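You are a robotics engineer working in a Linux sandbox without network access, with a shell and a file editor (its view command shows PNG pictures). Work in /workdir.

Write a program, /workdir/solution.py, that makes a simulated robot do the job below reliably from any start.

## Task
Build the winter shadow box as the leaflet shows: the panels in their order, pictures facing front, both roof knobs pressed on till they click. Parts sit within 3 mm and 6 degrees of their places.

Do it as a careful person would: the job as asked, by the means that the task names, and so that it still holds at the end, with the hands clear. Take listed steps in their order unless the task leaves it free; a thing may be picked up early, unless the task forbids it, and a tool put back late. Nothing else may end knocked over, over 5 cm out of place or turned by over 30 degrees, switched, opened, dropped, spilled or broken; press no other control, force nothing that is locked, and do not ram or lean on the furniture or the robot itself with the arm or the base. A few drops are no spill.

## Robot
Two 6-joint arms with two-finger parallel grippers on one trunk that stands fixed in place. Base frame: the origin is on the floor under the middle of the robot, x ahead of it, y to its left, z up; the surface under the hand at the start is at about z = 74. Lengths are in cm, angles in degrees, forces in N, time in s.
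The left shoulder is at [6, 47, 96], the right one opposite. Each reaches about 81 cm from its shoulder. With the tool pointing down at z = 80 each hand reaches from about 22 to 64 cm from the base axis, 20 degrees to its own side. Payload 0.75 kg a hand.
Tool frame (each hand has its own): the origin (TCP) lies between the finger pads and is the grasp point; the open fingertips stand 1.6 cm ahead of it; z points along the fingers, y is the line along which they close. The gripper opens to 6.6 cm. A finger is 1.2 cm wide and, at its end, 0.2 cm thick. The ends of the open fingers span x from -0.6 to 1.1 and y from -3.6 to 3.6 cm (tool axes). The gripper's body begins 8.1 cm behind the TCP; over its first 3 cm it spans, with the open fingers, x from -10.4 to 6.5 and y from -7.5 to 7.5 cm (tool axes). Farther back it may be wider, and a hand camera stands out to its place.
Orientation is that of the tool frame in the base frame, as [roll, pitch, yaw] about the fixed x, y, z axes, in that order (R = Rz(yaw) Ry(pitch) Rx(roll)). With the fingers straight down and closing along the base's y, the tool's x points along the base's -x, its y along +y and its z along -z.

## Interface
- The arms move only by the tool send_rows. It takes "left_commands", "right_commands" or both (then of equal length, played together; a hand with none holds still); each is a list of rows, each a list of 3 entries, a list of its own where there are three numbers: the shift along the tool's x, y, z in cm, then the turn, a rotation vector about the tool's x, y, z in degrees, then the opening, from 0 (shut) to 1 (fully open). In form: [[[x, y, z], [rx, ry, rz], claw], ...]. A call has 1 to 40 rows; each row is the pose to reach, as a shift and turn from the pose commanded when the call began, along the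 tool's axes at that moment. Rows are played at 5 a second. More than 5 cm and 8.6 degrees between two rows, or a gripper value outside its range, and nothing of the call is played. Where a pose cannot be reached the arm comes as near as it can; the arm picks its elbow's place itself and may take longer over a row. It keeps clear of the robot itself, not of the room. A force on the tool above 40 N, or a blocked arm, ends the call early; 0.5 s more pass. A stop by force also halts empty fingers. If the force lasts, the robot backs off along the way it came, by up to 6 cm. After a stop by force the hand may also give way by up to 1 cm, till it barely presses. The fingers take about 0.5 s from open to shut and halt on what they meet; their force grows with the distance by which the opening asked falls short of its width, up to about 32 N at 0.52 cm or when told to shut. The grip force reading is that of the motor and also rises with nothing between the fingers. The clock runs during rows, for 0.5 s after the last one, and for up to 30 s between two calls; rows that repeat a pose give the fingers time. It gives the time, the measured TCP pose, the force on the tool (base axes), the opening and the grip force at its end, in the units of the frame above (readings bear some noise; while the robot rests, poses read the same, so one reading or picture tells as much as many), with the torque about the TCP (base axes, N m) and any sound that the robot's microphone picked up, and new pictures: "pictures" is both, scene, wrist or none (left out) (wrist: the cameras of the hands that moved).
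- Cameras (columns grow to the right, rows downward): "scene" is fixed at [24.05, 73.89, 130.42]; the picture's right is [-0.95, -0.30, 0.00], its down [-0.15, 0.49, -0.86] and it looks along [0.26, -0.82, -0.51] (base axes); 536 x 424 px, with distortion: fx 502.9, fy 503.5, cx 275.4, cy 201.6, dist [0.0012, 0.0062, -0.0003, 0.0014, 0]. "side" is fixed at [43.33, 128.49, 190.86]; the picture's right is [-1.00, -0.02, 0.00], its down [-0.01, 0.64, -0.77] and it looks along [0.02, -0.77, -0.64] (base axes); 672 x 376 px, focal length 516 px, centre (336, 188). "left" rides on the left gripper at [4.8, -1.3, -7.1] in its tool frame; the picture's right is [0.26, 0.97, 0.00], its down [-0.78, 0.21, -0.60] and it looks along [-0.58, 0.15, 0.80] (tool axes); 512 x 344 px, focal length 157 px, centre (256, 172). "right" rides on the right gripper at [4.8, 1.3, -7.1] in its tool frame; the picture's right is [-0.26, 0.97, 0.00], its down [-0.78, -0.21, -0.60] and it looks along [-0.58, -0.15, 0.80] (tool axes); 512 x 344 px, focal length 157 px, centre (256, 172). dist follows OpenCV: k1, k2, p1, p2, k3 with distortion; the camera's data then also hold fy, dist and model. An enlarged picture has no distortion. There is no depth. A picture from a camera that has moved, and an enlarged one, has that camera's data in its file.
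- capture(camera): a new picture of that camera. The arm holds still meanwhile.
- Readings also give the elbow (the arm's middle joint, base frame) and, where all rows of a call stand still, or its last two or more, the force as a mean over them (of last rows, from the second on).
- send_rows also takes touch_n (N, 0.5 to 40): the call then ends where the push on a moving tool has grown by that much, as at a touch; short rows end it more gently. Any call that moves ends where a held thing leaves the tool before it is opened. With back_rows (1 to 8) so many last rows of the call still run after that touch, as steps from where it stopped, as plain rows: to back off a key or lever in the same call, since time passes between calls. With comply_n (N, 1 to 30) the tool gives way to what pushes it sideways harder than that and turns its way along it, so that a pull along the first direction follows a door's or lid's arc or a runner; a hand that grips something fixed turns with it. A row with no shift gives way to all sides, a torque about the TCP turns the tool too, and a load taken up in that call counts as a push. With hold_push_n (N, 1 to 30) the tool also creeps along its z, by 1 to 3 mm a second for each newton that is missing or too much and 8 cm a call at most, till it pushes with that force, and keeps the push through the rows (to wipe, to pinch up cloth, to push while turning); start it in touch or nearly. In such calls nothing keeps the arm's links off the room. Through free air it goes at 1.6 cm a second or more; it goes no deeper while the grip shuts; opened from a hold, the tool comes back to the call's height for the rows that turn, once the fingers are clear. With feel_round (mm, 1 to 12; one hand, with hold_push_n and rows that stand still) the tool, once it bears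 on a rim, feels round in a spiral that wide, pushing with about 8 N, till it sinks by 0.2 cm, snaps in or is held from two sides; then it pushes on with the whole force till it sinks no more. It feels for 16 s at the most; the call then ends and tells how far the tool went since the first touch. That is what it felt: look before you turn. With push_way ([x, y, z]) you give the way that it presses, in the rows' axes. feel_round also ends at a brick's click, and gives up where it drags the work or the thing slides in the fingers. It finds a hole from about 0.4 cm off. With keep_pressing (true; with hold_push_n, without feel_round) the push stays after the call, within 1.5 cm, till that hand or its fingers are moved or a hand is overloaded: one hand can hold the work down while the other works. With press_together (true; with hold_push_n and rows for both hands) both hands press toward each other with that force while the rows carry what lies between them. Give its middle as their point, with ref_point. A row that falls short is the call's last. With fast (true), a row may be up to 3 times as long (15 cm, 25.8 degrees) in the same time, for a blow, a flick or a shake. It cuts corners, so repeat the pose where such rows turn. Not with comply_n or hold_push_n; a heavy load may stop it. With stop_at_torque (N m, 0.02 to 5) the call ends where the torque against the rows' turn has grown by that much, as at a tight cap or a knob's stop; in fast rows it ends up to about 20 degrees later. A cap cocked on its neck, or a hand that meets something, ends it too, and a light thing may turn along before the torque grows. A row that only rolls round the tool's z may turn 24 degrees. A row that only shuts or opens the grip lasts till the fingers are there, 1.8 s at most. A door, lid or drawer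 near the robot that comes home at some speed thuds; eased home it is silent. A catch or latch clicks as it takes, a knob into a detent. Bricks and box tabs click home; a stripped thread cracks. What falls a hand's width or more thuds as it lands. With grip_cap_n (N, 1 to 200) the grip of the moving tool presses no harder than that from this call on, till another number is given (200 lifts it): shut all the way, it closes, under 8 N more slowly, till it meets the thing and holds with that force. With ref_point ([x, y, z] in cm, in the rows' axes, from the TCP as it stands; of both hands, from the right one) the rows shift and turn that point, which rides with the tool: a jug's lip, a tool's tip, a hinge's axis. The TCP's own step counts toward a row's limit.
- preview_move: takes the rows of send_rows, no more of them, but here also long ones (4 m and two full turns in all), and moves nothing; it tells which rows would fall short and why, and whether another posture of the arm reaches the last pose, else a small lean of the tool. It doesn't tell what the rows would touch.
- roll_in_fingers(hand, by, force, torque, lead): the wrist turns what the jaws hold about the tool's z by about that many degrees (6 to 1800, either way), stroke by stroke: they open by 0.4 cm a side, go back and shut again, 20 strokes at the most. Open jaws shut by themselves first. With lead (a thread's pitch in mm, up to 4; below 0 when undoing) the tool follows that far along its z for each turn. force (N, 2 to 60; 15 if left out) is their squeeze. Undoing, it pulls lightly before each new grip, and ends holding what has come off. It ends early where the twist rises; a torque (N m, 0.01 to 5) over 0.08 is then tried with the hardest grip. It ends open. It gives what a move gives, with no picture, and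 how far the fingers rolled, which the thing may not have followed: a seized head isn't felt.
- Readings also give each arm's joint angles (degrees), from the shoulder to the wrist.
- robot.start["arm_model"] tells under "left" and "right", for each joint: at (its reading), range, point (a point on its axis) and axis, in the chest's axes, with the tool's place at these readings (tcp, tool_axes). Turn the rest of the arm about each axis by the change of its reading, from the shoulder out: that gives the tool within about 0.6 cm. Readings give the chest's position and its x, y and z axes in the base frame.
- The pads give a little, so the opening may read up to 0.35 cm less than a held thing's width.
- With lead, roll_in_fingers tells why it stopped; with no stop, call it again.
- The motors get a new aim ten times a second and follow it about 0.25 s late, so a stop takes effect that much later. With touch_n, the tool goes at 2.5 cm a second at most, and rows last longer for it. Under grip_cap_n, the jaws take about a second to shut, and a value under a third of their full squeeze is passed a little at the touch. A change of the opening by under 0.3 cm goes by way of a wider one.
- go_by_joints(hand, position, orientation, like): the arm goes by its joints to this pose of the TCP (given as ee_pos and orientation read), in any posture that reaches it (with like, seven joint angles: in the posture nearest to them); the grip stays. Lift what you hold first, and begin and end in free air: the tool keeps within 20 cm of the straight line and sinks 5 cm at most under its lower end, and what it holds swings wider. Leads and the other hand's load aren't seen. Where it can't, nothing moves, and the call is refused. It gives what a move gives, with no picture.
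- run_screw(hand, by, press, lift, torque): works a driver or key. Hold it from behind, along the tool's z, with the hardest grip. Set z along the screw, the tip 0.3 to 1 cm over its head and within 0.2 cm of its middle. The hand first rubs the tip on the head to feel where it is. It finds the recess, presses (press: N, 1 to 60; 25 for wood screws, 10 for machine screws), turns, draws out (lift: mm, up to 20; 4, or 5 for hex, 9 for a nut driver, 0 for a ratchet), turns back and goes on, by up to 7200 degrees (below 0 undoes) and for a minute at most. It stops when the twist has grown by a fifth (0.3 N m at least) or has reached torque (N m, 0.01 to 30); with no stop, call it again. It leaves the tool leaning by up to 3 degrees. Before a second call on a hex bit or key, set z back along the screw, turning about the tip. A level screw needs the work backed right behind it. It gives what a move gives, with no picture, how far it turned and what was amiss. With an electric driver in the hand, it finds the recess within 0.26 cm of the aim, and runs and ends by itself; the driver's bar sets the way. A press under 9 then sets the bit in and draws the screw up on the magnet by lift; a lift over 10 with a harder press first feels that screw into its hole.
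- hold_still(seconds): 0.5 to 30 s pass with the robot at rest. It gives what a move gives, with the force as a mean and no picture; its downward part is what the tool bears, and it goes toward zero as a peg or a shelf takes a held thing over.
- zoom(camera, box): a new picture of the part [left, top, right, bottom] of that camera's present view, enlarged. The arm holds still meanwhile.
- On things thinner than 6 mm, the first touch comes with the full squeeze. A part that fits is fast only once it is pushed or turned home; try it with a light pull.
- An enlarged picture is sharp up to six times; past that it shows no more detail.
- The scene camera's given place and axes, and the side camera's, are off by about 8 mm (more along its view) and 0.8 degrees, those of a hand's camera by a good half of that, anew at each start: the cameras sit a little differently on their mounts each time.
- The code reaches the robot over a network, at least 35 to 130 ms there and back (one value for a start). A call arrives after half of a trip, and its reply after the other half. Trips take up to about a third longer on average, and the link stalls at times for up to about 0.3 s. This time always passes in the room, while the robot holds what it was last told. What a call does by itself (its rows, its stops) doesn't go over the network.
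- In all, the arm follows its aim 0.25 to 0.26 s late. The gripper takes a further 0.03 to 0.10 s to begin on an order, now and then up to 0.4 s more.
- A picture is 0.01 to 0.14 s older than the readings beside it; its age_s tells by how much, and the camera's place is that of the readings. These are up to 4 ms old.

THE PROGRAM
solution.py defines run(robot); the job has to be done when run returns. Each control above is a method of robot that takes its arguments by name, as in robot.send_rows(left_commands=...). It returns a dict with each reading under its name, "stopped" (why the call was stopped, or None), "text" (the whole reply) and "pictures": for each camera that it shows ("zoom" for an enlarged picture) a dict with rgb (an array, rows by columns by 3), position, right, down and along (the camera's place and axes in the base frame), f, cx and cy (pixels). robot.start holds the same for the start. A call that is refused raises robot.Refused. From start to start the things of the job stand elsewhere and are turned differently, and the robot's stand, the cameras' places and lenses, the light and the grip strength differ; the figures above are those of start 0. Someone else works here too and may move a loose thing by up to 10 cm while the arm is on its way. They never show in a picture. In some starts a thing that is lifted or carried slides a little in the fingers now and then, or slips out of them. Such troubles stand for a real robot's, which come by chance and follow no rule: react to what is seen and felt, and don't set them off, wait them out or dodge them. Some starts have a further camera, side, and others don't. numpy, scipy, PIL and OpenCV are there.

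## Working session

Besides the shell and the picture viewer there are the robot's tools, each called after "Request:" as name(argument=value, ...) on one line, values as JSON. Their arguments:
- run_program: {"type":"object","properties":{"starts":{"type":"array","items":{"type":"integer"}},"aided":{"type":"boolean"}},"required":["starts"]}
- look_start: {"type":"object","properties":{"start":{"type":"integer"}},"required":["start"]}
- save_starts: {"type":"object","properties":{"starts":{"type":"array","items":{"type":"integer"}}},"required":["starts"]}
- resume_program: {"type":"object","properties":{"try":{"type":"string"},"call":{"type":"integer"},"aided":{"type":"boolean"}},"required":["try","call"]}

Start 0 reads:
time: 0.0
left_ee_pos: [32.91, 13.17, 104.94]
left_orientation: [179.4, -0.5, 180.0]
left_force: [-0.4, -0.2, 0.2]
left_torque: [0.03, 0.03, 0.0]
left_finger_gap: 6.61
left_gripper_force: 0.1
left_joint angles: [51.5, 15.0, 0.0, 72.1, 0.0, 93.6, 51.4]
left_elbow: [14.4, 36.39, 123.42]
right_ee_pos: [30.92, -17.38, 107.6]
right_orientation: [-179.4, -0.3, -179.9]
right_force: [0.2, 0.0, 0.2]
right_torque: [0.04, -0.02, 0.0]
right_finger_gap: 6.61
right_gripper_force: 0.1
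right_joint angles: [50.0, 6.0, 0.0, 79.5, -0.1, 95.2, 49.9]
right_elbow: [11.8, -40.1, 125.19]
chest position: [-0.0, 0.01, 95.99]
chest axes: [[1.0, 0.0004, 0.0], [-0.0004, 1.0, 0.0], [0.0, 0.0, 1.0]]
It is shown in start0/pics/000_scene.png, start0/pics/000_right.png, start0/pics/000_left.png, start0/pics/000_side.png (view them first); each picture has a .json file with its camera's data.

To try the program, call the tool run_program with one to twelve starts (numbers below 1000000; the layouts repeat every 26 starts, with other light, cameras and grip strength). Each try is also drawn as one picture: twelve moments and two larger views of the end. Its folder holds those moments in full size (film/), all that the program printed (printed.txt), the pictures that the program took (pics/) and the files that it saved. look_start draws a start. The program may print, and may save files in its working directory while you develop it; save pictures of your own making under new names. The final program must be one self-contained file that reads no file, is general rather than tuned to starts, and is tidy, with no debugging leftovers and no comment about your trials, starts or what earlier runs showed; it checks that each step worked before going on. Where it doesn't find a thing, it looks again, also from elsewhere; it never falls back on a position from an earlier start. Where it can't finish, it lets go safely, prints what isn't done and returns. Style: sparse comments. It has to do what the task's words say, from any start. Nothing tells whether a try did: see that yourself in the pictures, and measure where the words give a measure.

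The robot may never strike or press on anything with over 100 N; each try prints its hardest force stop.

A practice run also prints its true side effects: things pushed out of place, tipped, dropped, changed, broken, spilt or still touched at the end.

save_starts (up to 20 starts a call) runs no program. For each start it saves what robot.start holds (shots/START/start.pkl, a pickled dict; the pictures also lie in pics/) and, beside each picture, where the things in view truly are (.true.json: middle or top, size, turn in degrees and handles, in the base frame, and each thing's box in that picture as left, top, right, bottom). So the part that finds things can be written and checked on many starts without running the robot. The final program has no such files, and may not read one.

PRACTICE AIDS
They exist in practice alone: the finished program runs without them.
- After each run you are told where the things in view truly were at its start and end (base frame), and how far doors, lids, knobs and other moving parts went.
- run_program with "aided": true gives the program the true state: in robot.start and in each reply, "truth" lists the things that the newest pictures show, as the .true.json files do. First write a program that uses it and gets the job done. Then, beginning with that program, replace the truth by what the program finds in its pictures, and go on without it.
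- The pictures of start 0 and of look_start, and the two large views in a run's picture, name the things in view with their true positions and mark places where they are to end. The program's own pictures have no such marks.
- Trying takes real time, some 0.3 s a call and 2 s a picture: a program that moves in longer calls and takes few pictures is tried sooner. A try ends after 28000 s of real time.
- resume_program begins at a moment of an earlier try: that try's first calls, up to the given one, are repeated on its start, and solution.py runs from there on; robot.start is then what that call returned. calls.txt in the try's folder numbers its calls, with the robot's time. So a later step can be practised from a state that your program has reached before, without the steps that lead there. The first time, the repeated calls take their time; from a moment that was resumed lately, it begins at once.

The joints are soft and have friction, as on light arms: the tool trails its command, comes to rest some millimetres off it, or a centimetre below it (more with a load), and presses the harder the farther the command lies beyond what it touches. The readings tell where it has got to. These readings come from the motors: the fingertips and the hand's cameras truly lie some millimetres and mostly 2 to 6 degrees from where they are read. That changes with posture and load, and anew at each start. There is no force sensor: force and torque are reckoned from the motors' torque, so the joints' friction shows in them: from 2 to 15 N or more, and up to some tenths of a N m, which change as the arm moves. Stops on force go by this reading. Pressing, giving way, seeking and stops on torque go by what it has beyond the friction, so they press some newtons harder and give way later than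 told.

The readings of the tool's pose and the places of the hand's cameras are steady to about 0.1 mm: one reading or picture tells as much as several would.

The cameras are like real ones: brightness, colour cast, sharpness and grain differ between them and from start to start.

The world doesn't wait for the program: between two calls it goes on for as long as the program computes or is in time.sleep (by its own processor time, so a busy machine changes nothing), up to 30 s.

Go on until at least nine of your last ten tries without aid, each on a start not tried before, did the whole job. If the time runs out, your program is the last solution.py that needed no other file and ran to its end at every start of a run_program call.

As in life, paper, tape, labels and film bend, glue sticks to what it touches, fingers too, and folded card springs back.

```bash
cd /workdir; ls -laR . | head -60; cat start0/pics/*.json; nproc; python3 -c "import cv2, scipy, numpy; print(cv2.__version__, scipy.__version__, numpy.__version__)"
```

```text
.:
total 16
drwxr-xr-x  4 agent agent 4096 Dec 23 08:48 .
drwxr-xr-x 22 root  root  4096 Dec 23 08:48 ..
drwxr-xr-x  2 agent agent 4096 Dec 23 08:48 pics
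drwxr-xr-x  3 agent agent 4096 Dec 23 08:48 start0

./pics:
total 8
drwxr-xr-x 2 agent agent 4096 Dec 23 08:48 .
drwxr-xr-x 4 agent agent 4096 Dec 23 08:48 ..

./start0:
total 12
drwxr-xr-x 3 agent agent 4096 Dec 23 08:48 .
drwxr-xr-x 4 agent agent 4096 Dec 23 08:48 ..
drwxr-xr-x 2 agent agent 4096 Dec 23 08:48 pics

./start0/pics:
total 1224
drwxr-xr-x 2 agent agent   4096 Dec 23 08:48 .
drwxr-xr-x 3 agent agent   4096 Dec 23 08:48 ..
-rw-r--r-- 1 agent agent    194 Jan  1  1970 000_left.json
-rw-r--r-- 1 agent agent 243543 Jan  1  1970 000_left.png
-rw-r--r-- 1 agent agent    198 Jan  1  1970 000_right.json
-rw-r--r-- 1 agent agent 256194 Jan  1  1970 000_right.png
-rw-r--r-- 1 agent agent    275 Jan  1  1970 000_scene.json
-rw-r--r-- 1 agent agent 356818 Jan  1  1970 000_scene.png
-rw-r--r-- 1 agent agent    198 Jan  1  1970 000_side.json
-rw-r--r-- 1 agent agent 364428 Jan  1  1970 000_side.png
{"position": [28.08, 11.74, 112.04], "right": [-0.2565, 0.9664, 0.0102], "down": [0.7799, 0.2008, 0.5928], "along": [0.5708, 0.16, -0.8053], "f": 156.7, "cx": 256.0, "cy": 172.0, "age_s": 0.023}{"position": [26.1, -16.08, 114.55], "right": [0.2537, 0.9672, -0.0124], "down": [0.7792, -0.1967, 0.5951], "along": [0.5731, -0.1606, -0.8036], "f": 156.7, "cx": 256.0, "cy": 172.0, "age_s": 0.039}{"position": [24.05, 73.89, 130.42], "right": [-0.9545, -0.2982, 0.0], "down": [-0.1527, 0.4889, -0.8589], "along": [0.2561, -0.8198, -0.5122], "f": 502.9, "cx": 275.4, "cy": 201.6, "fy": 503.5, "dist": [0.0012, 0.0062, -0.0003, 0.0014, 0], "model": "radial", "age_s": 0.049}{"position": [43.33, 128.49, 190.86], "right": [-0.9998, -0.0215, 0.0], "down": [-0.0138, 0.6411, -0.7674], "along": [0.0165, -0.7672, -0.6412], "f": 516.5, "cx": 336.0, "cy": 188.0, "age_s": 0.027}2
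4.12.0 1.16.1 2.3.5
```

View /workdir/start0/pics/000_scene.png

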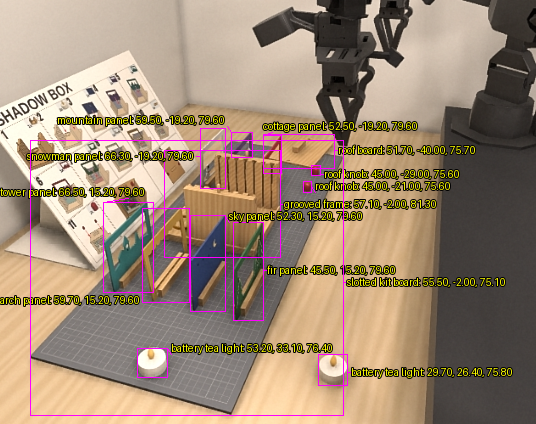

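View /workdir/start0/pics/000_right.png

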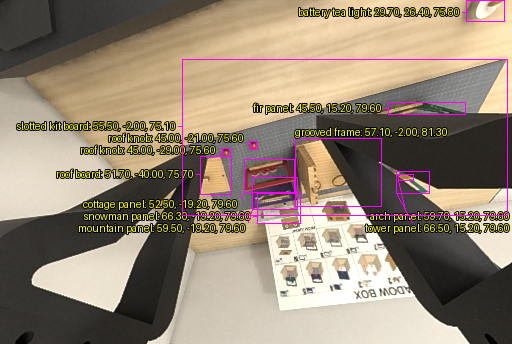

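View /workdir/start0/pics/000_left.png

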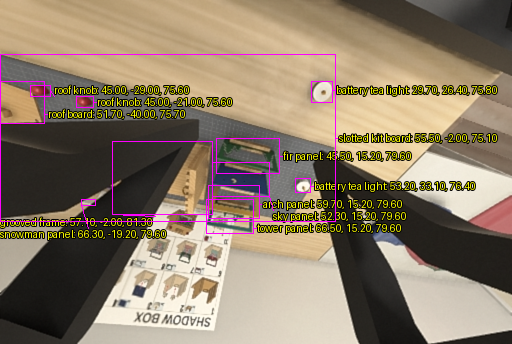

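View /workdir/start0/pics/000_side.png

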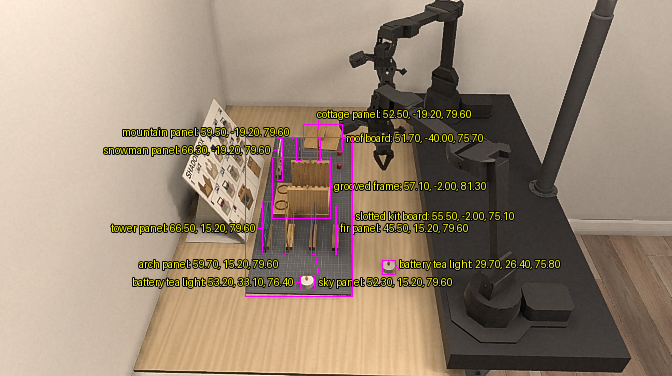

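Request:
save_starts(starts=[0,1,2,3,4,5,6,7,8,9,10,11,12,13,14,15,16,17,18,19])

```text
shots/0: start.pkl, pics/000_scene.true.json, pics/000_right.true.json, pics/000_left.true.json, pics/000_side.true.json
shots/1: start.pkl, pics/000_scene.true.json, pics/000_right.true.json, pics/000_left.true.json, pics/000_side.true.json
shots/2: start.pkl, pics/000_scene.true.json, pics/000_right.true.json, pics/000_left.true.json, pics/000_side.true.json
shots/3: start.pkl, pics/000_scene.true.json, pics/000_right.true.json, pics/000_left.true.json, pics/000_side.true.json
shots/4: start.pkl, pics/000_scene.true.json, pics/000_right.true.json, pics/000_left.true.json, pics/000_side.true.json
shots/5: start.pkl, pics/000_scene.true.json, pics/000_right.true.json, pics/000_left.true.json, pics/000_side.true.json
shots/6: start.pkl, pics/000_scene.true.json, pics/000_right.true.json, pics/000_left.true.json, pics/000_side.true.json
shots/7: start.pkl, pics/000_scene.true.json, pics/000_right.true.json, pics/000_left.true.json, pics/000_side.true.json
shots/8: start.pkl, pics/000_scene.true.json, pics/000_right.true.json, pics/000_left.true.json, pics/000_side.true.json
shots/9: start.pkl, pics/000_scene.true.json, pics/000_right.true.json, pics/000_left.true.json, pics/000_side.true.json
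shots/10: start.pkl, pics/000_scene.true.json, pics/000_right.true.json, pics/000_left.true.json, pics/000_side.true.json
shots/11: start.pkl, pics/000_scene.true.json, pics/000_right.true.json, pics/000_left.true.json, pics/000_side.true.json
shots/12: start.pkl, pics/000_scene.true.json, pics/000_right.true.json, pics/000_left.true.json, pics/000_side.true.json
shots/13: start.pkl, pics/000_scene.true.json, pics/000_right.true.json, pics/000_left.true.json, pics/000_side.true.json
shots/14: start.pkl, pics/000_scene.true.json, pics/000_right.true.json, pics/000_left.true.json, pics/000_side.true.json
shots/15: start.pkl, pics/000_scene.true.json, pics/000_right.true.json, pics/000_left.true.json, pics/000_side.true.json
shots/16: start.pkl, pics/000_scene.true.json, pics/000_right.true.json, pics/000_left.true.json, pics/000_side.true.json
shots/17: start.pkl, pics/000_scene.true.json, pics/000_right.true.json, pics/000_left.true.json, pics/000_side.true.json
shots/18: start.pkl, pics/000_scene.true.json, pics/000_right.true.json, pics/000_left.true.json, pics/000_side.true.json
shots/19: start.pkl, pics/000_scene.true.json, pics/000_right.true.json, pics/000_left.true.json, pics/000_side.true.json
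```

Request:
look_start(start=1)

```text
time: 0.0
left_ee_pos: [33.18, 12.45, 101.78]
left_orientation: [179.4, -0.4, 179.9]
left_force: [-0.2, 0.2, 1.1]
left_torque: [0.02, 0.07, 0.04]
left_finger_gap: 6.61
left_gripper_force: 0.0
left_joint angles: [51.9, 16.5, 0.0, 76.0, 0.0, 88.2, 51.7]
left_elbow: [14.79, 35.79, 123.1]
right_ee_pos: [37.17, -19.09, 101.7]
right_orientation: [-179.6, -0.6, -179.8]
right_force: [-0.1, 0.4, -0.2]
right_torque: [0.01, 0.06, 0.03]
right_finger_gap: 6.61
right_gripper_force: 0.1
right_joint angles: [41.8, 12.3, 0.0, 82.3, 0.1, 86.2, 41.6]
right_elbow: [15.09, -38.89, 124.1]
chest position: [0.01, 0.0, 95.99]
chest axes: [[1.0, 0.0, 0.0], [0.0, 1.0, 0.0], [0.0, 0.0, 1.0]]
pictures: runs/002_start1/pics/000_scene.png, runs/002_start1/pics/000_right.png, runs/002_start1/pics/000_left.png, runs/002_start1/pics/000_side.png
```

```bash
cd /workdir; ls shots/0 shots/0/pics; cat shots/0/pics/000_scene.true.json; echo; python3 -c "
import pickle
d=pickle.load(open('shots/0/start.pkl','rb'))
for k,v in d.items():
    if k=='pictures':
        for c,p in v.items(): print(c,{a:(b if a!='rgb' else b.shape) for a,b in p.items()})
    else: print(k,':',v)
"
```

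```text
shots/0:
pics
start.pkl

shots/0/pics:
000_left.json
000_left.png
000_left.true.json
000_right.json
000_right.png
000_right.true.json
000_scene.json
000_scene.png
000_scene.true.json
000_side.json
000_side.png
000_side.true.json
{"time_s": 0.0, "things": [{"name": "grooved frame", "centre": [57.1, -2.0, 81.3], "size": [16.0, 18.4, 13.5], "yaw": -90.0, "tilt": 0, "foot_top_z": [74.6, 88.1], "box": [164, 150, 280, 257]}, {"name": "arch panel", "centre": [59.7, 15.2, 79.6], "size": [12.8, 0.3, 10.0], "yaw": -90.0, "tilt": 3, "foot_top_z": [74.6, 84.6], "box": [142, 208, 189, 302]}, {"name": "snowman panel", "centre": [66.3, -19.2, 79.6], "size": [12.8, 0.3, 10.0], "yaw": -90.0, "tilt": 2, "foot_top_z": [74.6, 84.6], "box": [200, 128, 225, 188]}, {"name": "fir panel", "centre": [45.5, 15.2, 79.6], "size": [12.8, 0.3, 10.0], "yaw": -90.0, "tilt": 0, "foot_top_z": [74.6, 84.6], "box": [233, 222, 263, 320]}, {"name": "cottage panel", "centre": [52.5, -19.2, 79.6], "size": [12.8, 0.3, 10.0], "yaw": -90.0, "tilt": 0, "foot_top_z": [74.6, 84.6], "box": [263, 135, 281, 173]}, {"name": "tower panel", "centre": [66.5, 15.2, 79.6], "size": [12.8, 0.3, 10.0], "yaw": -90.0, "tilt": 0, "foot_top_z": [74.6, 84.6], "box": [103, 202, 153, 292]}, {"name": "mountain panel", "centre": [59.5, -19.2, 79.6], "size": [12.8, 0.3, 10.0], "yaw": -90.0, "tilt": 0, "foot_top_z": [74.6, 84.6], "box": [231, 132, 252, 157]}, {"name": "sky panel", "centre": [52.3, 15.2, 79.6], "size": [12.8, 0.3, 10.0], "yaw": -90.0, "tilt": 2, "foot_top_z": [74.6, 84.6], "box": [190, 215, 225, 311]}, {"name": "roof board", "centre": [51.7, -40.0, 75.7], "size": [16.0, 13.2, 2.3], "yaw": 83.0, "tilt": 0, "foot_top_z": [74.6, 76.9], "box": [263, 134, 334, 168]}, {"name": "battery tea light", "centre": [53.2, 33.1, 76.4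], "size": [3.7, 3.7, 3.7], "yaw": -91.0, "tilt": 0, "foot_top_z": [74.6, 78.3], "box": [137, 348, 167, 377]}, {"name": "battery tea light", "centre": [29.7, 26.4, 75.8], "size": [3.7, 3.7, 3.7], "yaw": -100.0, "tilt": 0, "foot_top_z": [74.0, 77.7], "box": [318, 354, 347, 385]}, {"name": "roof knob", "centre": [45.0, -21.0, 75.6], "size": [1.8, 1.8, 2.0], "yaw": 90.0, "tilt": 0, "foot_top_z": [74.6, 76.6], "box": [303, 181, 311, 192]}, {"name": "roof knob", "centre": [45.0, -29.0, 75.6], "size": [1.8, 1.8, 2.0], "yaw": 90.0, "tilt": 0, "foot_top_z": [74.6, 76.6], "box": [311, 165, 320, 175]}, {"name": "slotted kit board", "centre": [55.5, -2.0, 75.1], "size": [77.0, 30.0, 2.2], "yaw": -90.0, "tilt": 0, "foot_top_z": [74.0, 76.2], "box": [30, 140, 343, 415]}]}
stopped : None
text : time: 0.0
left_ee_pos: [32.91, 13.17, 104.94]
left_orientation: [179.4, -0.5, 180.0]
left_force: [-0.4, -0.2, 0.2]
left_torque: [0.03, 0.03, 0.0]
left_finger_gap: 6.61
left_gripper_force: 0.1
left_joint angles: [51.5, 15.0, 0.0, 72.1, 0.0, 93.6, 51.4]
left_elbow: [14.4, 36.39, 123.42]
right_ee_pos: [30.92, -17.38, 107.6]
right_orientation: [-179.4, -0.3, -179.9]
right_force: [0.2, 0.0, 0.2]
right_torque: [0.04, -0.02, 0.0]
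right_finger_gap: 6.61
right_gripper_force: 0.1
right_joint angles: [50.0, 6.0, 0.0, 79.5, -0.1, 95.2, 49.9]
right_elbow: [11.8, -40.1, 125.19]
chest position: [-0.0, 0.01, 95.99]
chest axes: [[1.0, 0.0004, 0.0], [-0.0004, 1.0, 0.0], [0.0, 0.0, 1.0]]
time : 0.0
left_ee_pos : [32.91, 13.17, 104.94]
left_orientation : [179.4, -0.5, 180.0]
left_force : [-0.4, -0.2, 0.2]
left_torque : [0.03, 0.03, 0.0]
left_finger_gap : 6.61
left_gripper_force : 0.1
left_joint angles : [51.5, 15.0, 0.0, 72.1, 0.0, 93.6, 51.4]
left_elbow : [14.4, 36.39, 123.42]
right_ee_pos : [30.92, -17.38, 107.6]
right_orientation : [-179.4, -0.3, -179.9]
right_force : [0.2, 0.0, 0.2]
right_torque : [0.04, -0.02, 0.0]
right_finger_gap : 6.61
right_gripper_force : 0.1
right_joint angles : [50.0, 6.0, 0.0, 79.5, -0.1, 95.2, 49.9]
right_elbow : [11.8, -40.1, 125.19]
chest position : [-0.0, 0.01, 95.99]
chest axes : [[1.0, 0.0004, 0.0], [-0.0004, 1.0, 0.0], [0.0, 0.0, 1.0]]
scene {'position': array([ 24.05,  73.89, 130.42]), 'right': array([-0.9545, -0.2982,  0.    ]), 'down': array([-0.1527,  0.4889, -0.8589]), 'along': array([ 0.2561, -0.8198, -0.5122]), 'f': 502.9, 'cx': 275.4, 'cy': 201.6, 'fy': 503.5, 'dist': array([ 0.0012,  0.0062, -0.0003,  0.0014,  0.    ]), 'model': 'radial', 'age_s': 0.049, 'rgb': (424, 536, 3)}
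right {'position': array([ 26.1 , -16.08, 114.55]), 'right': array([ 0.2537,  0.9672, -0.0124]), 'down': array([ 0.7792, -0.1967,  0.5951]), 'along': array([ 0.5731, -0.1606, -0.8036]), 'f': 156.7, 'cx': 256.0, 'cy': 172.0, 'age_s': 0.039, 'rgb': (344, 512, 3)}
left {'position': array([ 28.08,  11.74, 112.04]), 'right': array([-0.2565,  0.9664,  0.0102]), 'down': array([0.7799, 0.2008, 0.5928]), 'along': array([ 0.5708,  0.16  , -0.8053]), 'f': 156.7, 'cx': 256.0, 'cy': 172.0, 'age_s': 0.023, 'rgb': (344, 512, 3)}
side {'position': array([ 43.33, 128.49, 190.86]), 'right': array([-0.9998, -0.0215,  0.    ]), 'down': array([-0.0138,  0.6411, -0.7674]), 'along': array([ 0.0165, -0.7672, -0.6412]), 'f': 516.5, 'cx': 336.0, 'cy': 188.0, 'age_s': 0.027, 'rgb': (376, 672, 3)}
arm_model : {'left': {'at': [51.53, 15.02, 0.0, 72.12, 0.05, 93.6, 51.43], 'range': [[-175.0, 175.0], [-104.0, 70.0], [0.0, 0.0], [2.0, 178.0], [-175.0, 175.0], [-105.0, 126.0], [-175.0, 175.0]], 'point': [[6.0, 47.0, -4.81], [6.0, 47.0, 0.0], [6.0, 47.0, 0.0], [14.42, 36.41, 27.43], [26.84, 20.77, 28.43], [33.06, 12.95, 28.92], [32.97, 13.05, 18.45]], 'axis': [[0.0, 0.0, -1.0], [0.7829, 0.6222, 0.0], [0.0, 0.0, 0.0], [0.7829, 0.6222, 0.0], [-0.6214, 0.7819, -0.0497], [0.7829, 0.6221, -0.0008], [0.0087, -0.0097, 0.9999]], 'slides': [False, False, False, False, False, False, False], 'tcp': [32.89, 13.14, 8.95], 'tool_axes': [[-1.0, 0.0008, 0.008], [0.0009, 1.0, 0.0097], [-0.0079, 0.0097, -0.9999]]}, 'right': {'at': [49.99, 5.95, 0.0, 79.53, -0.12, 95.21, 49.9], 'range': [[-175.0, 175.0], [-104.0, 70.0], [0.0, 0.0], [2.0, 178.0], [-175.0, 175.0], [-105.0, 126.0], [-175.0, 175.0]], 'point': [[6.0, -47.0, -4.8], [6.0, -47.0, 0.0], [6.0, -47.0, 0.0], [11.81, -40.08, 29.22], [24.63, -24.81, 30.8], [31.03, -17.17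, 31.58], [30.97, -17.28, 21.11]], 'axis': [[0.0, 0.0, 1.0], [-0.766, 0.6429, 0.0], [0.0, 0.0, 0.0], [-0.766, 0.6429, 0.0], [0.6409, 0.7636, 0.0788], [-0.7659, 0.643, -0.0021], [-0.0062, -0.0106, -0.9999]], 'slides': [False, False, False, False, False, False, False], 'tcp': [30.92, -17.38, 11.61], 'tool_axes': [[-1.0, -0.0006, 0.0054], [-0.0007, 0.9999, -0.0106], [-0.0054, -0.0106, -0.9999]]}}
```

```bash
cd /workdir; mkdir -p v; python3 -c "
import cv2,numpy as np
ims=[cv2.imread(f'shots/{i}/pics/000_scene.png') for i in range(12)]
print([i.shape for i in ims])
ims=[cv2.resize(i,(536,424)) for i in ims]
cv2.imwrite('v/a.png',np.vstack([np.hstack(ims[r*3:r*3+3]) for r in range(4)]))
cv2.imwrite('v/b.png',cv2.resize(cv2.imread('shots/0/pics/000_scene.png'),None,fx=3,fy=3,interpolation=cv2.INTER_CUBIC))
"
```

```text
[(424, 536, 3), (424, 536, 3), (424, 536, 3), (424, 536, 3), (424, 536, 3), (424, 536, 3), (424, 536, 3), (424, 536, 3), (424, 536, 3), (424, 536, 3), (424, 536, 3), (424, 536, 3)]
```

View /workdir/v/a.png

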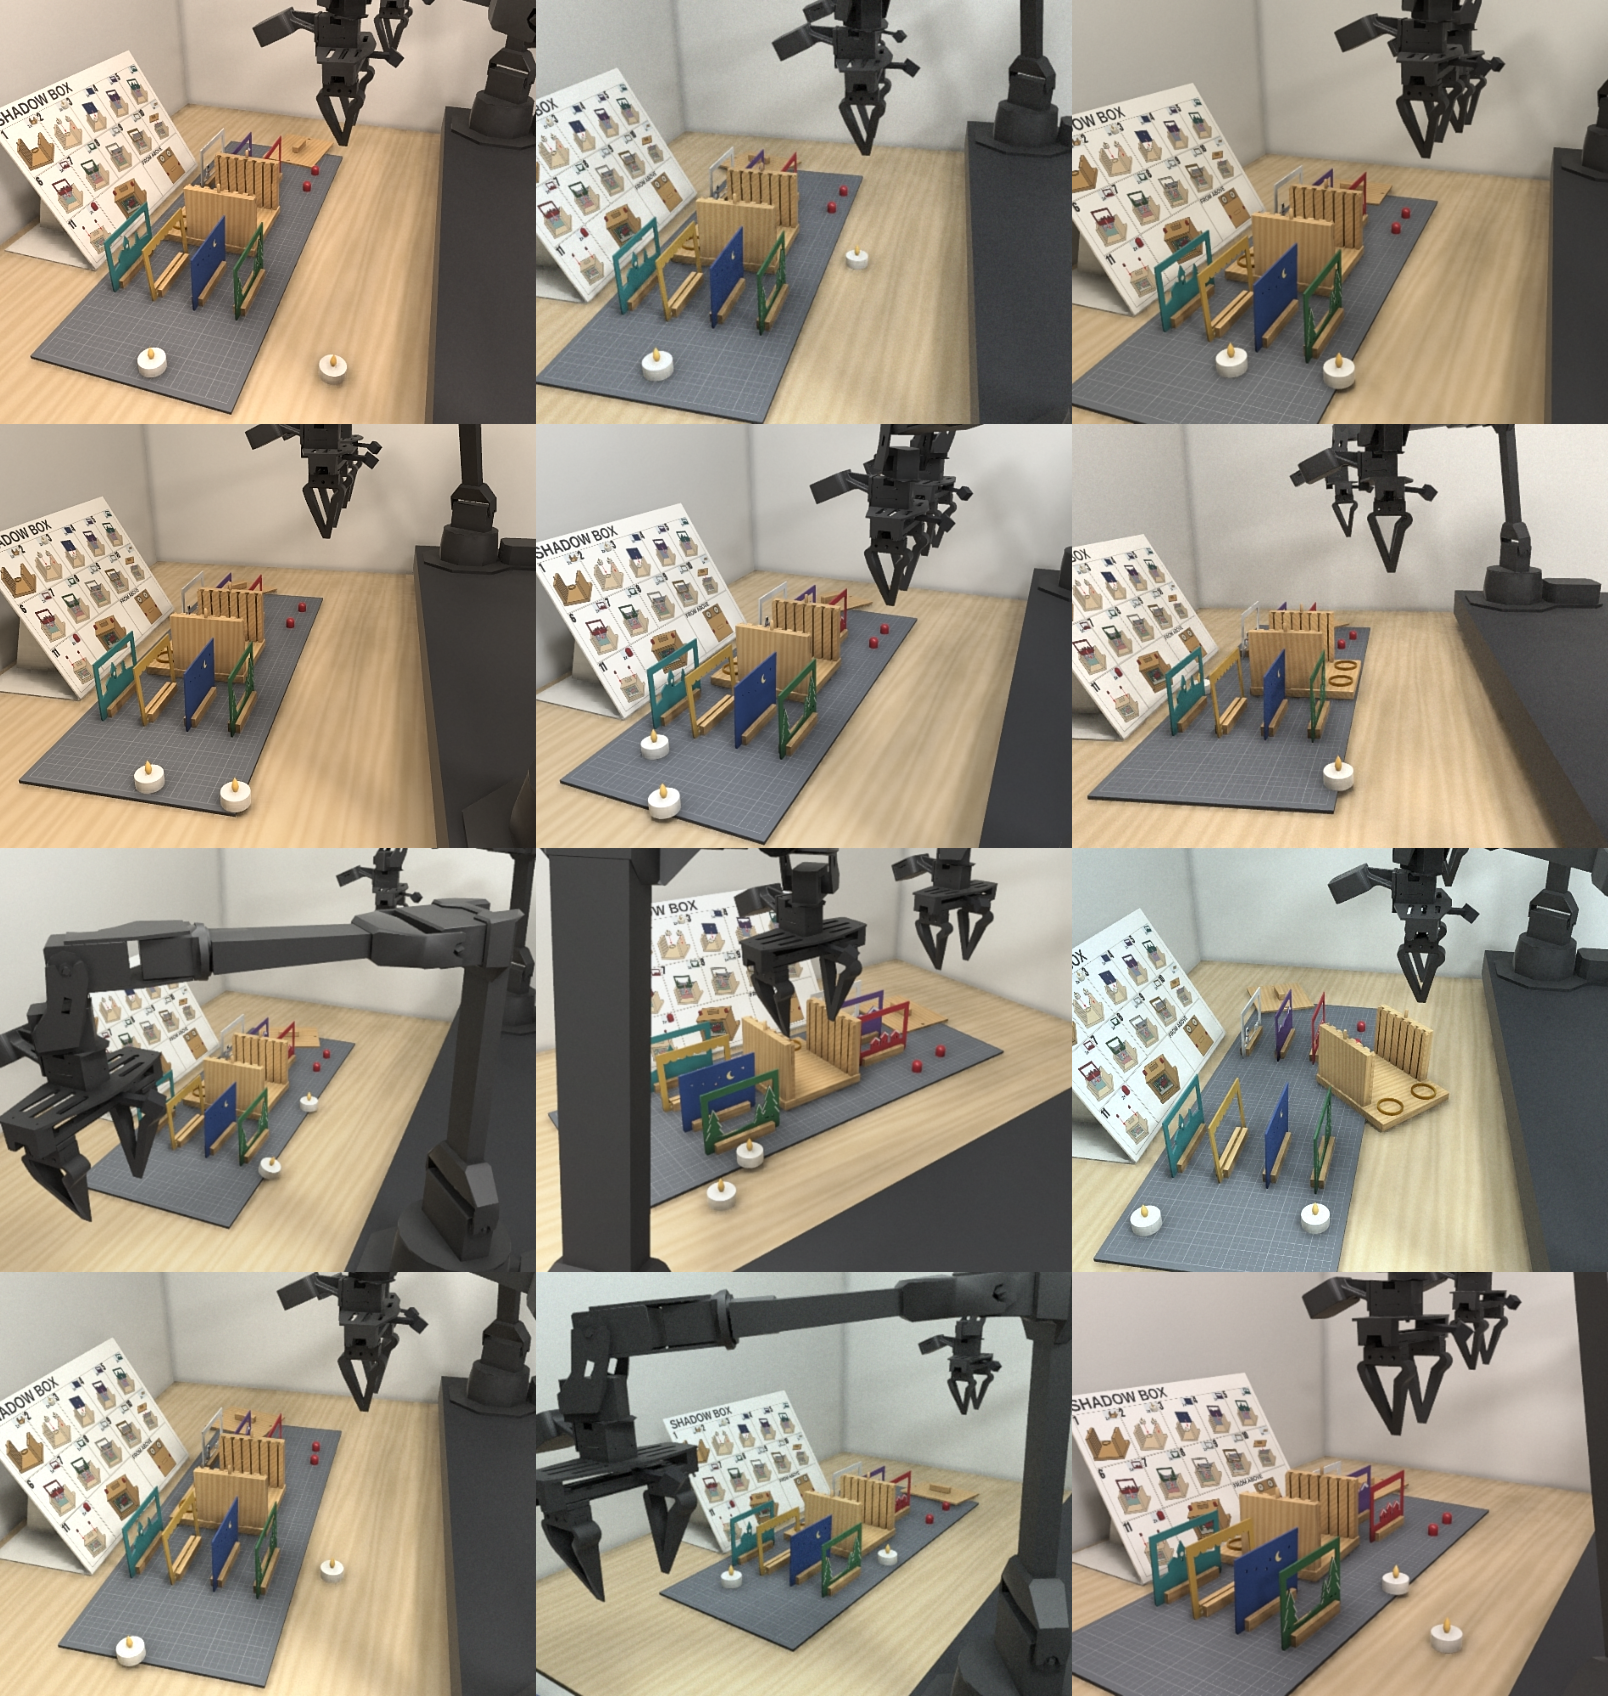

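View /workdir/v/b.png

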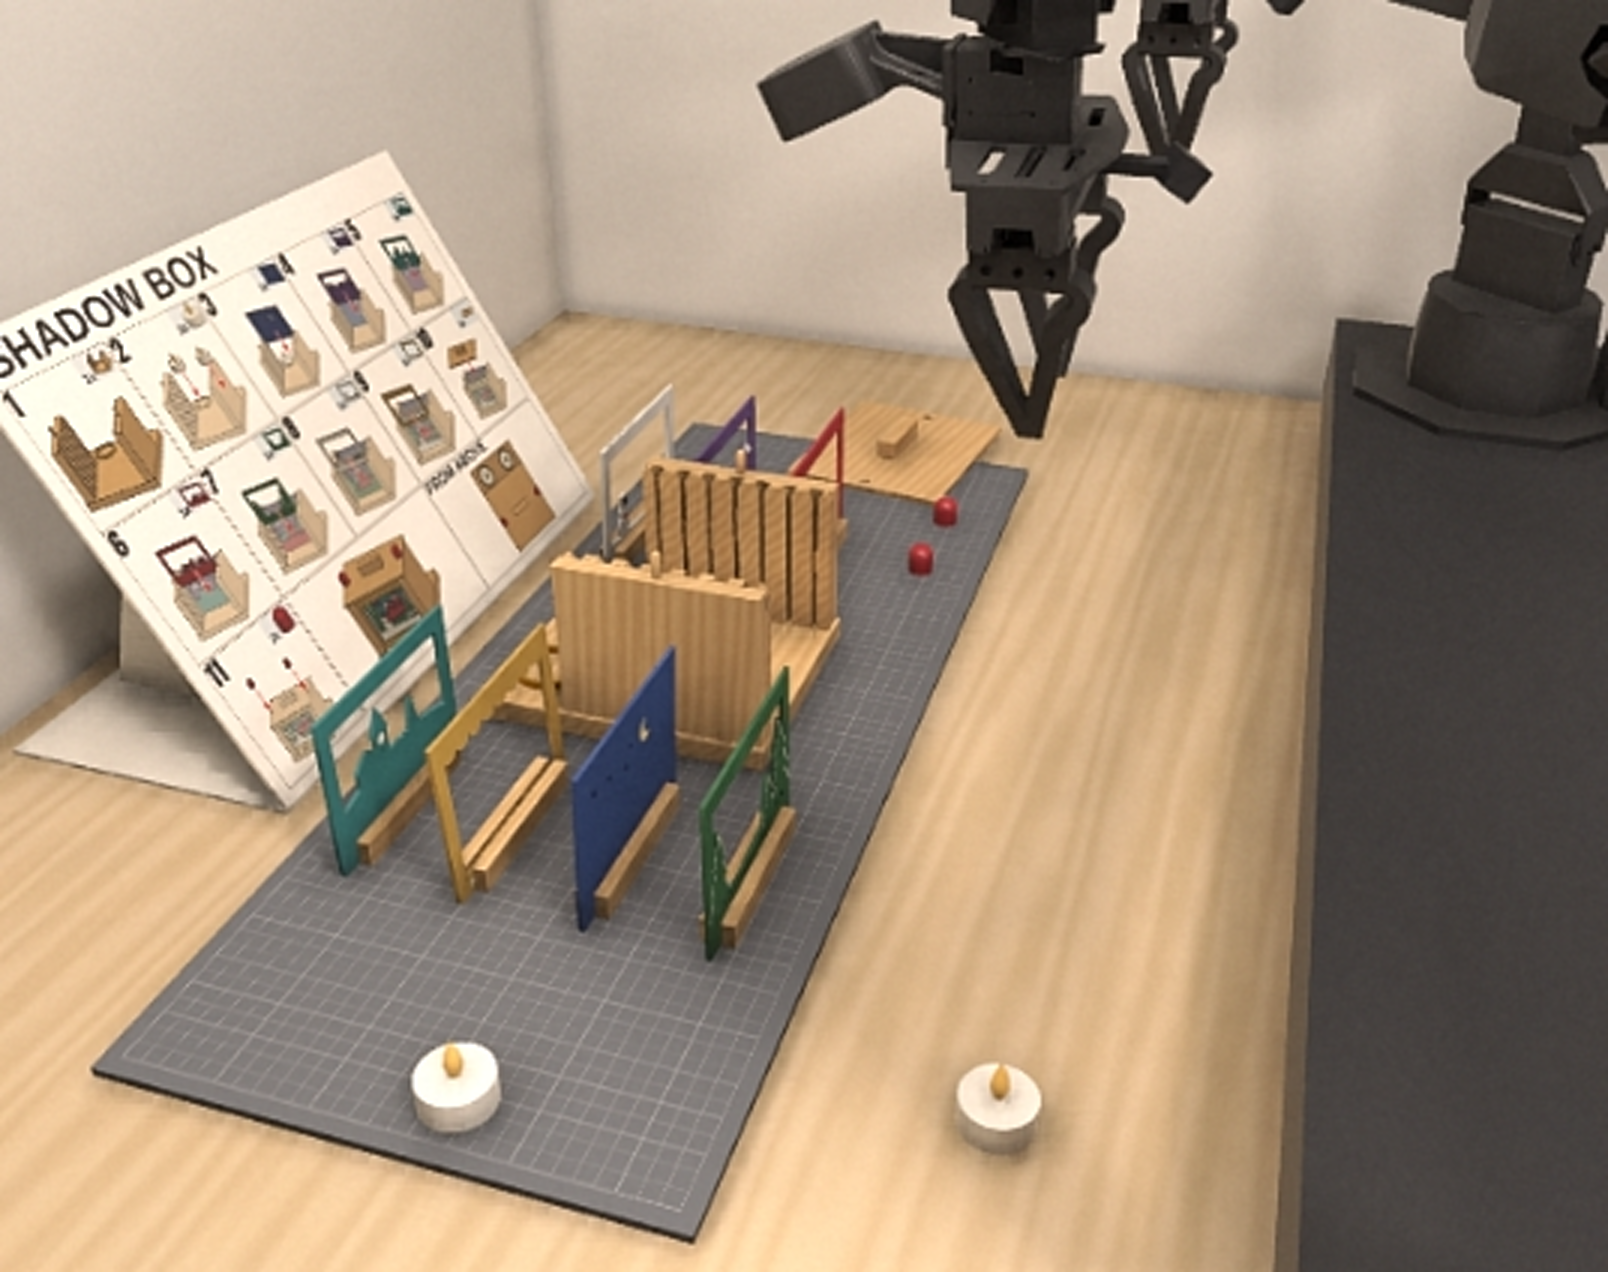

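Request:
save_starts(starts=[20,21,22,23,24,25,26,27,28,29,30,31,32,33,34,35,36,37,38,39])

```text
shots/20: start.pkl, pics/000_scene.true.json, pics/000_right.true.json, pics/000_left.true.json, pics/000_side.true.json
shots/21: start.pkl, pics/000_scene.true.json, pics/000_right.true.json, pics/000_left.true.json, pics/000_side.true.json
shots/22: start.pkl, pics/000_scene.true.json, pics/000_right.true.json, pics/000_left.true.json, pics/000_side.true.json
shots/23: start.pkl, pics/000_scene.true.json, pics/000_right.true.json, pics/000_left.true.json, pics/000_side.true.json
shots/24: start.pkl, pics/000_scene.true.json, pics/000_right.true.json, pics/000_left.true.json, pics/000_side.true.json
shots/25: start.pkl, pics/000_scene.true.json, pics/000_right.true.json, pics/000_left.true.json, pics/000_side.true.json
shots/26: start.pkl, pics/000_scene.true.json, pics/000_right.true.json, pics/000_left.true.json, pics/000_side.true.json
shots/27: start.pkl, pics/000_scene.true.json, pics/000_right.true.json, pics/000_left.true.json, pics/000_side.true.json
shots/28: start.pkl, pics/000_scene.true.json, pics/000_right.true.json, pics/000_left.true.json, pics/000_side.true.json
shots/29: start.pkl, pics/000_scene.true.json, pics/000_right.true.json, pics/000_left.true.json, pics/000_side.true.json
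shots/30: start.pkl, pics/000_scene.true.json, pics/000_right.true.json, pics/000_left.true.json, pics/000_side.true.json
shots/31: start.pkl, pics/000_scene.true.json, pics/000_right.true.json, pics/000_left.true.json, pics/000_side.true.json
shots/32: start.pkl, pics/000_scene.true.json, pics/000_right.true.json, pics/000_left.true.json, pics/000_side.true.json
shots/33: start.pkl, pics/000_scene.true.json, pics/000_right.true.json, pics/000_left.true.json, pics/000_side.true.json
shots/34: start.pkl, pics/000_scene.true.json, pics/000_right.true.json, pics/000_left.true.json, pics/000_side.true.json
shots/35: start.pkl, pics/000_scene.true.json, pics/000_right.true.json, pics/000_left.true.json, pics/000_side.true.json
shots/36: start.pkl, pics/000_scene.true.json, pics/000_right.true.json, pics/000_left.true.json, pics/000_side.true.json
shots/37: start.pkl, pics/000_scene.true.json, pics/000_right.true.json, pics/000_left.true.json, pics/000_side.true.json
shots/38: start.pkl, pics/000_scene.true.json, pics/000_right.true.json, pics/000_left.true.json, pics/000_side.true.json
shots/39: start.pkl, pics/000_scene.true.json, pics/000_right.true.json, pics/000_left.true.json, pics/000_side.true.json
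```

```bash
cd /workdir; cat > tab.py <<'E'
import json,glob,pickle,sys
def truth(i):
    T=[]
    for f in sorted(glob.glob(f'shots/{i}/pics/*.true.json')):
        for t in json.load(open(f))['things']:
            if not any(u['name']==t['name'] and u['centre']==t['centre'] for u in T): T.append(t)
    return T
if __name__=='__main__':
  for i in range(40):
    T=truth(i)
    d=pickle.load(open(f'shots/{i}/start.pkl','rb'))
    s=f'{i:2d} '
    for n in ['slotted kit board','grooved frame','roof board','battery tea light','roof knob']:
        for t in T:
            if t['name']==n: s+=f"{n[:4]}({t['centre'][0]:.0f},{t['centre'][1]:.0f}"+(f",{t['yaw']:.0f}" if n[:4] in('slot','groo') or n=='roof board' else '')+(f",z{t['foot_top_z'][0]}" if n[:4]=='slot' else '')+') '
    print(s, 'side' in d['pictures'], [t['name'] for t in T if t['name'].split()[-1] not in ('panel','board','frame','light','knob')])
E
python3 tab.py
```

```text
 0 slot(56,-2,-90,z74.0) groo(57,-2,-90) roof(52,-40,83) batt(53,33) batt(30,26) roof(45,-21) roof(45,-29)  True []
 1 slot(55,-2,-90,z74.0) groo(57,-2,-90) roof(66,-43,162) batt(36,-2) batt(56,31) roof(44,-20) roof(43,-29)  True []
 2 slot(56,-2,-90,z74.0) groo(57,-2,-90) roof(60,-40,-178) batt(54,25) batt(41,23) roof(45,-21) roof(45,-29)  True []
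 3 slot(55,-1,-91,z74.0) groo(57,-1,-91) roof(62,-40,-120) batt(41,36) batt(53,34) roof(44,-20) roof(44,-30)  True []
 4 slot(56,-2,-90,z74.0) groo(57,-2,-90) roof(62,-43,-114) batt(54,36) batt(63,26) roof(45,-21) roof(45,-29)  True []
 5 slot(55,-15,-91,z74.0) groo(50,-15,89) roof(56,-56,139) batt(41,18) batt(69,-8) roof(46,-36) roof(44,-43)  True []
 6 groo(57,1,-88) roof(59,-34,23) batt(41,-0) batt(39,24) roof(45,-18) roof(46,-26)  True ['folded blue t-shirt', 'folded blue t-shirt']
 7 slot(56,-2,-90,z74.0) groo(57,-2,-90) roof(65,-36,176) batt(41,17) batt(36,24) roof(45,-21) roof(47,-29)  True []
 8 slot(56,-2,-90,z74.0) groo(38,-6,47) roof(66,-42,-64) batt(44,27) batt(66,30) roof(45,-21) roof(45,-29)  True []
 9 slot(56,-2,-90,z74.0) groo(57,-2,-90) roof(65,-40,167) batt(59,36) batt(35,13) roof(44,-23) roof(45,-29)  True []
10 slot(56,-2,-91,z74.0) groo(57,-2,-91) roof(51,-41,-5) batt(43,2) batt(62,26) roof(45,-21) roof(45,-31)  True ['folded blue t-shirt', 'folded blue t-shirt']
11 slot(56,-7,-90,z74.0) groo(62,-7,-84) roof(69,-45,85) batt(41,-4) batt(30,5) roof(45,-27) roof(45,-34)  True []
12 slot(56,-7,-91,z74.0) groo(57,-7,-91) roof(63,-47,53) batt(48,31) batt(68,25) roof(45,-27) roof(45,-34)  True []
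13 slot(56,-2,-90,z74.0) groo(57,-2,-90) roof(65,-42,170) batt(38,9) batt(42,34) roof(45,-21) roof(44,-31)  True []
14 slot(56,-12,-90,z74.0) groo(57,-12,-90) roof(63,-48,-79) batt(42,19) batt(53,33) roof(45,-31) roof(45,-39)  True []
15 groo(44,-11,-81) roof(58,-45,16) batt(52,21) batt(63,37) roof(50,-28) roof(50,-32)  True ['folded blue t-shirt', 'folded blue t-shirt']
16 slot(60,-7,-90,z74.0) groo(45,-11,99) roof(65,-45,-80) batt(55,34) batt(48,33) roof(50,-26) roof(50,-34)  True ['folded blue t-shirt', 'folded blue t-shirt']
17 slot(55,-7,-89,z74.0) groo(49,-8,-94) roof(60,-43,-103) batt(43,33) batt(52,30) roof(44,-26) roof(46,-35)  True []
18 slot(56,-2,-90,z74.0) groo(37,-6,82) roof(71,-35,169) batt(59,30) batt(50,38) roof(45,-21) roof(45,-29)  True []
19 slot(56,-2,-90,z74.0) groo(39,-5,-71) roof(70,-37,-3) batt(39,13) batt(38,27) roof(44,-20) roof(45,-29)  True []
20 slot(56,-2,-90,z74.0) groo(57,-2,-90) roof(63,-40,115) batt(37,13) batt(46,38) roof(45,-21) roof(45,-29)  True []
21 slot(56,-2,-90,z74.0) groo(57,-2,-90) roof(59,-38,-103) batt(36,-3) batt(35,5) roof(45,-21) roof(45,-29)  True []
22 slot(56,-2,-90,z74.0) groo(38,-6,1) roof(64,-42,-166) batt(44,29) batt(65,35) roof(45,-21) roof(45,-29)  True []
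23 slot(60,-4,-89,z74.0) groo(39,-7,94) roof(57,-44,159) batt(52,30) batt(72,30) roof(51,-22) roof(50,-32)  True []
24 slot(56,-6,-90,z74.0) groo(38,-8,-14) roof(63,-48,-171) batt(39,16) batt(58,32) roof(45,-25) roof(45,-33)  True []
25 slot(56,-8,-90,z74.0) groo(48,-8,87) roof(70,-44,78) batt(43,26) batt(58,19) roof(45,-28) roof(45,-35)  True []
26 slot(56,-2,-90,z74.0) groo(57,-2,-90) roof(52,-40,83) batt(53,33) batt(30,26) roof(45,-21) roof(45,-29)  True []
27 slot(55,-2,-90,z74.0) groo(57,-2,-90) roof(66,-43,162) batt(36,-2) batt(56,31) roof(44,-20) roof(43,-29)  True []
28 slot(56,-2,-90,z74.0) groo(57,-2,-90) roof(60,-40,-178) batt(54,25) batt(41,23) roof(45,-21) roof(45,-29)  True []
29 slot(55,-1,-91,z74.0) groo(57,-1,-91) roof(62,-40,-120) batt(41,36) batt(53,34) roof(44,-20) roof(43,-30)  True []
30 slot(56,-2,-90,z74.0) groo(57,-2,-90) roof(62,-43,-114) batt(54,36) batt(63,26) roof(45,-21) roof(45,-29)  True []
31 slot(55,-15,-91,z74.0) groo(50,-15,89) roof(56,-56,139) batt(41,18) batt(69,-8) roof(46,-36) roof(44,-43)  True []
32 slot(55,1,-88,z74.0) groo(57,1,-88) roof(59,-34,24) batt(41,-0) batt(39,24) roof(45,-18) roof(46,-26)  True []
33 slot(56,-2,-90,z74.0) groo(57,-2,-90) roof(65,-36,176) batt(41,17) batt(36,24) roof(45,-21) roof(47,-29)  True []
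34 slot(56,-2,-90,z74.0) groo(38,-6,47) roof(66,-42,-64) batt(44,27) batt(66,30) roof(45,-21) roof(45,-29)  True []
35 slot(56,-2,-90,z74.0) groo(57,-2,-90) roof(65,-40,167) batt(59,36) batt(35,13) roof(44,-23) roof(45,-29)  True []
36 slot(56,-2,-91,z74.0) groo(57,-2,-91) roof(51,-41,-5) batt(43,2) batt(62,26) roof(45,-21) roof(45,-31)  True ['folded blue t-shirt', 'folded blue t-shirt']
37 slot(56,-7,-90,z74.0) groo(62,-7,-84) roof(69,-45,85) batt(41,-4) batt(30,5) roof(45,-27) roof(45,-34)  True ['folded blue t-shirt', 'folded blue t-shirt']
38 slot(56,-7,-91,z74.0) groo(57,-7,-91) roof(63,-47,53) batt(48,31) batt(68,25) roof(45,-27) roof(45,-34)  True []
39 slot(56,-2,-90,z74.0) groo(57,-2,-90) roof(65,-42,170) batt(38,9) batt(42,34) roof(45,-21) roof(44,-31)  True []
```

```bash
cd /workdir; cat > solution.py <<'E'
import numpy as np
from PIL import Image
def run(robot):
    for i,b in enumerate([[0,50,200,280],[0,100,90,190],[60,50,150,140],[30,160,120,260],[100,100,200,220],[160,120,340,270]]):
        r=robot.zoom(camera='scene',box=b)
        p=r['pictures']['zoom']
        print({k:(v if k!='rgb' else v.shape) for k,v in p.items()})
        print(r['text'][:300])
E
```

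```text
(no output)
```

Request:
run_program(starts=[0], aided=true)

```text
start 0: the program ran to its end; ended at 1 s after 6 calls; force stops 0; side effects: none; picture: runs/004_start0/film.png
truly, at the start (base frame, cm): grooved frame middle [57.1, -2.0, 81.3], turned -90.0 degrees; arch panel middle [59.7, 15.2, 79.6], turned -90.0 degrees; snowman panel middle [66.3, -19.2, 79.6], turned -90.0 degrees; fir panel middle [45.5, 15.2, 79.6], turned -90.0 degrees; cottage panel middle [52.5, -19.2, 79.6], turned -90.0 degrees; tower panel middle [66.5, 15.2, 79.6], turned -90.0 degrees; mountain panel middle [59.5, -19.2, 79.6], turned -90.0 degrees; sky panel middle [52.3, 15.2, 79.6], turned -90.0 degrees; roof board middle [51.7, -40.0, 75.7], turned 83.0 degrees; battery tea light middle [53.2, 33.1, 76.4], turned -91.0 degrees; battery tea light middle [29.7, 26.4, 75.8], turned -100.0 degrees; roof knob middle [45.0, -21.0, 75.6], turned 90.0 degrees; roof knob middle [45.0, -29.0, 75.6], turned 90.0 degrees; slotted kit board middle [55.5, -2.0, 75.1], turned -90.0 degrees
truly, at the end (base frame, cm): grooved frame middle [57.1, -2.0, 81.3], turned -90.0 degrees; arch panel middle [59.7, 15.2, 79.6], turned -90.0 degrees; snowman panel middle [66.3, -19.2, 79.6], turned -90.0 degrees; fir panel middle [45.5, 15.2, 79.6], turned -90.0 degrees; cottage panel middle [52.5, -19.2, 79.6], turned -90.0 degrees; tower panel middle [66.5, 15.2, 79.6], turned -90.0 degrees; mountain panel middle [59.5, -19.2, 79.6], turned -90.0 degrees; sky panel middle [52.3, 15.2, 79.6], turned -90.0 degrees; roof board middle [51.7, -40.0, 75.7], turned 83.0 degrees; battery tea light middle [53.2, 33.1, 76.4], turned -91.0 degrees; battery tea light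 middle [29.7, 26.4, 75.8], turned -100.0 degrees; roof knob middle [45.0, -21.0, 75.6], turned 90.0 degrees; roof knob middle [45.0, -29.0, 75.6], turned 90.0 degrees; slotted kit board middle [55.5, -2.0, 75.1], turned -90.0 degrees
{'position': array([ 24.05,  73.89, 130.42]), 'right': array([-0.9545, -0.2982,  0.    ]), 'down': array([-0.1527,  0.4889, -0.8589]), 'along': array([ 0.2561, -0.8198, -0.5122]), 'f': 921.6, 'cx': 522.0, 'cy': 277.5, 'age_s': 0.052, 'rgb': (421, 536, 3)}
1.83 times; it has an f, cx and cy of its own
{'position': array([ 24.05,  73.89, 130.42]), 'right': array([-0.9545, -0.2982,  0.    ]), 'down': array([-0.1527,  0.4889, -0.8589]), 'along': array([ 0.2561, -0.8198, -0.5122]), 'f': 2353.9, 'cx': 1333.6, 'cy': 475.0, 'age_s': 0.033, 'rgb': (421, 536, 3)}
4.68 times; it has an f, cx and cy of its own
{'position': array([ 24.05,  73.89, 130.42]), 'right': array([-0.9545, -0.2982,  0.    ]), 'down': array([-0.1527,  0.4889, -0.8589]), 'along': array([ 0.2561, -0.8198, -0.5122]), 'f': 2356.1, 'cx': 1067.1, 'cy': 709.5, 'age_s': 0.023, 'rgb': (421, 536, 3)}
4.69 times; it has an f, cx and cy of its own
{'position': array([ 24.05,  73.89, 130.42]), 'right': array([-0.9545, -0.2982,  0.    ]), 'down': array([-0.1527,  0.4889, -0.8589]), 'along': array([ 0.2561, -0.8198, -0.5122]), 'f': 2118.3, 'cx': 1113.1, 'cy': 174.9, 'age_s': 0.047, 'rgb': (421, 536, 3)}
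4.21 times; it has an f, cx and cy of its own
{'position': array([ 24.05,  73.89, 130.42]), 'right': array([-0.9545, -0.2982,  0.    ]), 'down': array([-0.1527,  0.4889, -0.8589]), 'along': array([ 0.2561, -0.8198, -0.5122]), 'f': 1766.2, 'cx': 708.8, 'cy': 356.4, 'age_s': 0.038, 'rgb': (421, 536, 3)}
3.51 times; it has an f, cx and cy of its own
{'position': array([ 24.05,  73.89, 130.42]), 'right': array([-0.9545, -0.2982,  0.    ]), 'down': array([-0.1527,  0.4889, -0.8589]), 'along': array([ 0.2561, -0.8198, -0.5122]), 'f': 1413.4, 'cx': 339.5, 'cy': 229.0, 'age_s': 0.038, 'rgb': (421, 536, 3)}
2.81 times; it has an f, cx and cy of its own
```

```bash
cd /workdir; ls -R runs/004_start0; cat runs/004_start0/calls.txt; cat > mont.py <<'E'
import sys,cv2,numpy as np
def mont(files,out,cols=2,scale=1.0):
    ims=[cv2.imread(f) if isinstance(f,str) else f for f in files]
    ims=[cv2.resize(i,None,fx=scale,fy=scale,interpolation=cv2.INTER_CUBIC if scale>1 else cv2.INTER_AREA) for i in ims]
    h=max(i.shape[0] for i in ims); w=max(i.shape[1] for i in ims)
    rows=(len(ims)+cols-1)//cols
    M=np.zeros((rows*h,cols*w,3),np.uint8)
    for k,i in enumerate(ims): M[k//cols*h:k//cols*h+i.shape[0],k%cols*w:k%cols*w+i.shape[1]]=i
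    cv2.imwrite(out,M)
if __name__=='__main__':
    mont(sys.argv[4:],sys.argv[1],int(sys.argv[2]),float(sys.argv[3]))
E
python3 mont.py v/a.png 2 1.4 runs/004_start0/pics/*zoom*.png
```

```text
runs/004_start0:
calls.txt
film
film.png
pics
printed.txt
solution.py

runs/004_start0/film:
00_0s.png
01_0s.png
02_0s.png
03_0s.png
04_0s.png
05_0s.png
06_1s.png
07_1s.png
08_1s.png
09_1s.png
10_1s.png
11_1s.png

runs/004_start0/pics:
000_left.json
000_left.png
000_right.json
000_right.png
000_scene.json
000_scene.png
000_side.json
000_side.png
001_zoom.json
001_zoom.png
002_zoom.json
002_zoom.png
003_zoom.json
003_zoom.png
004_zoom.json
004_zoom.png
005_zoom.json
005_zoom.png
006_zoom.json
006_zoom.png
1 0.1 s zoom
2 0.1 s zoom
3 0.2 s zoom
4 0.3 s zoom
5 0.4 s zoom
6 0.5 s zoom
```

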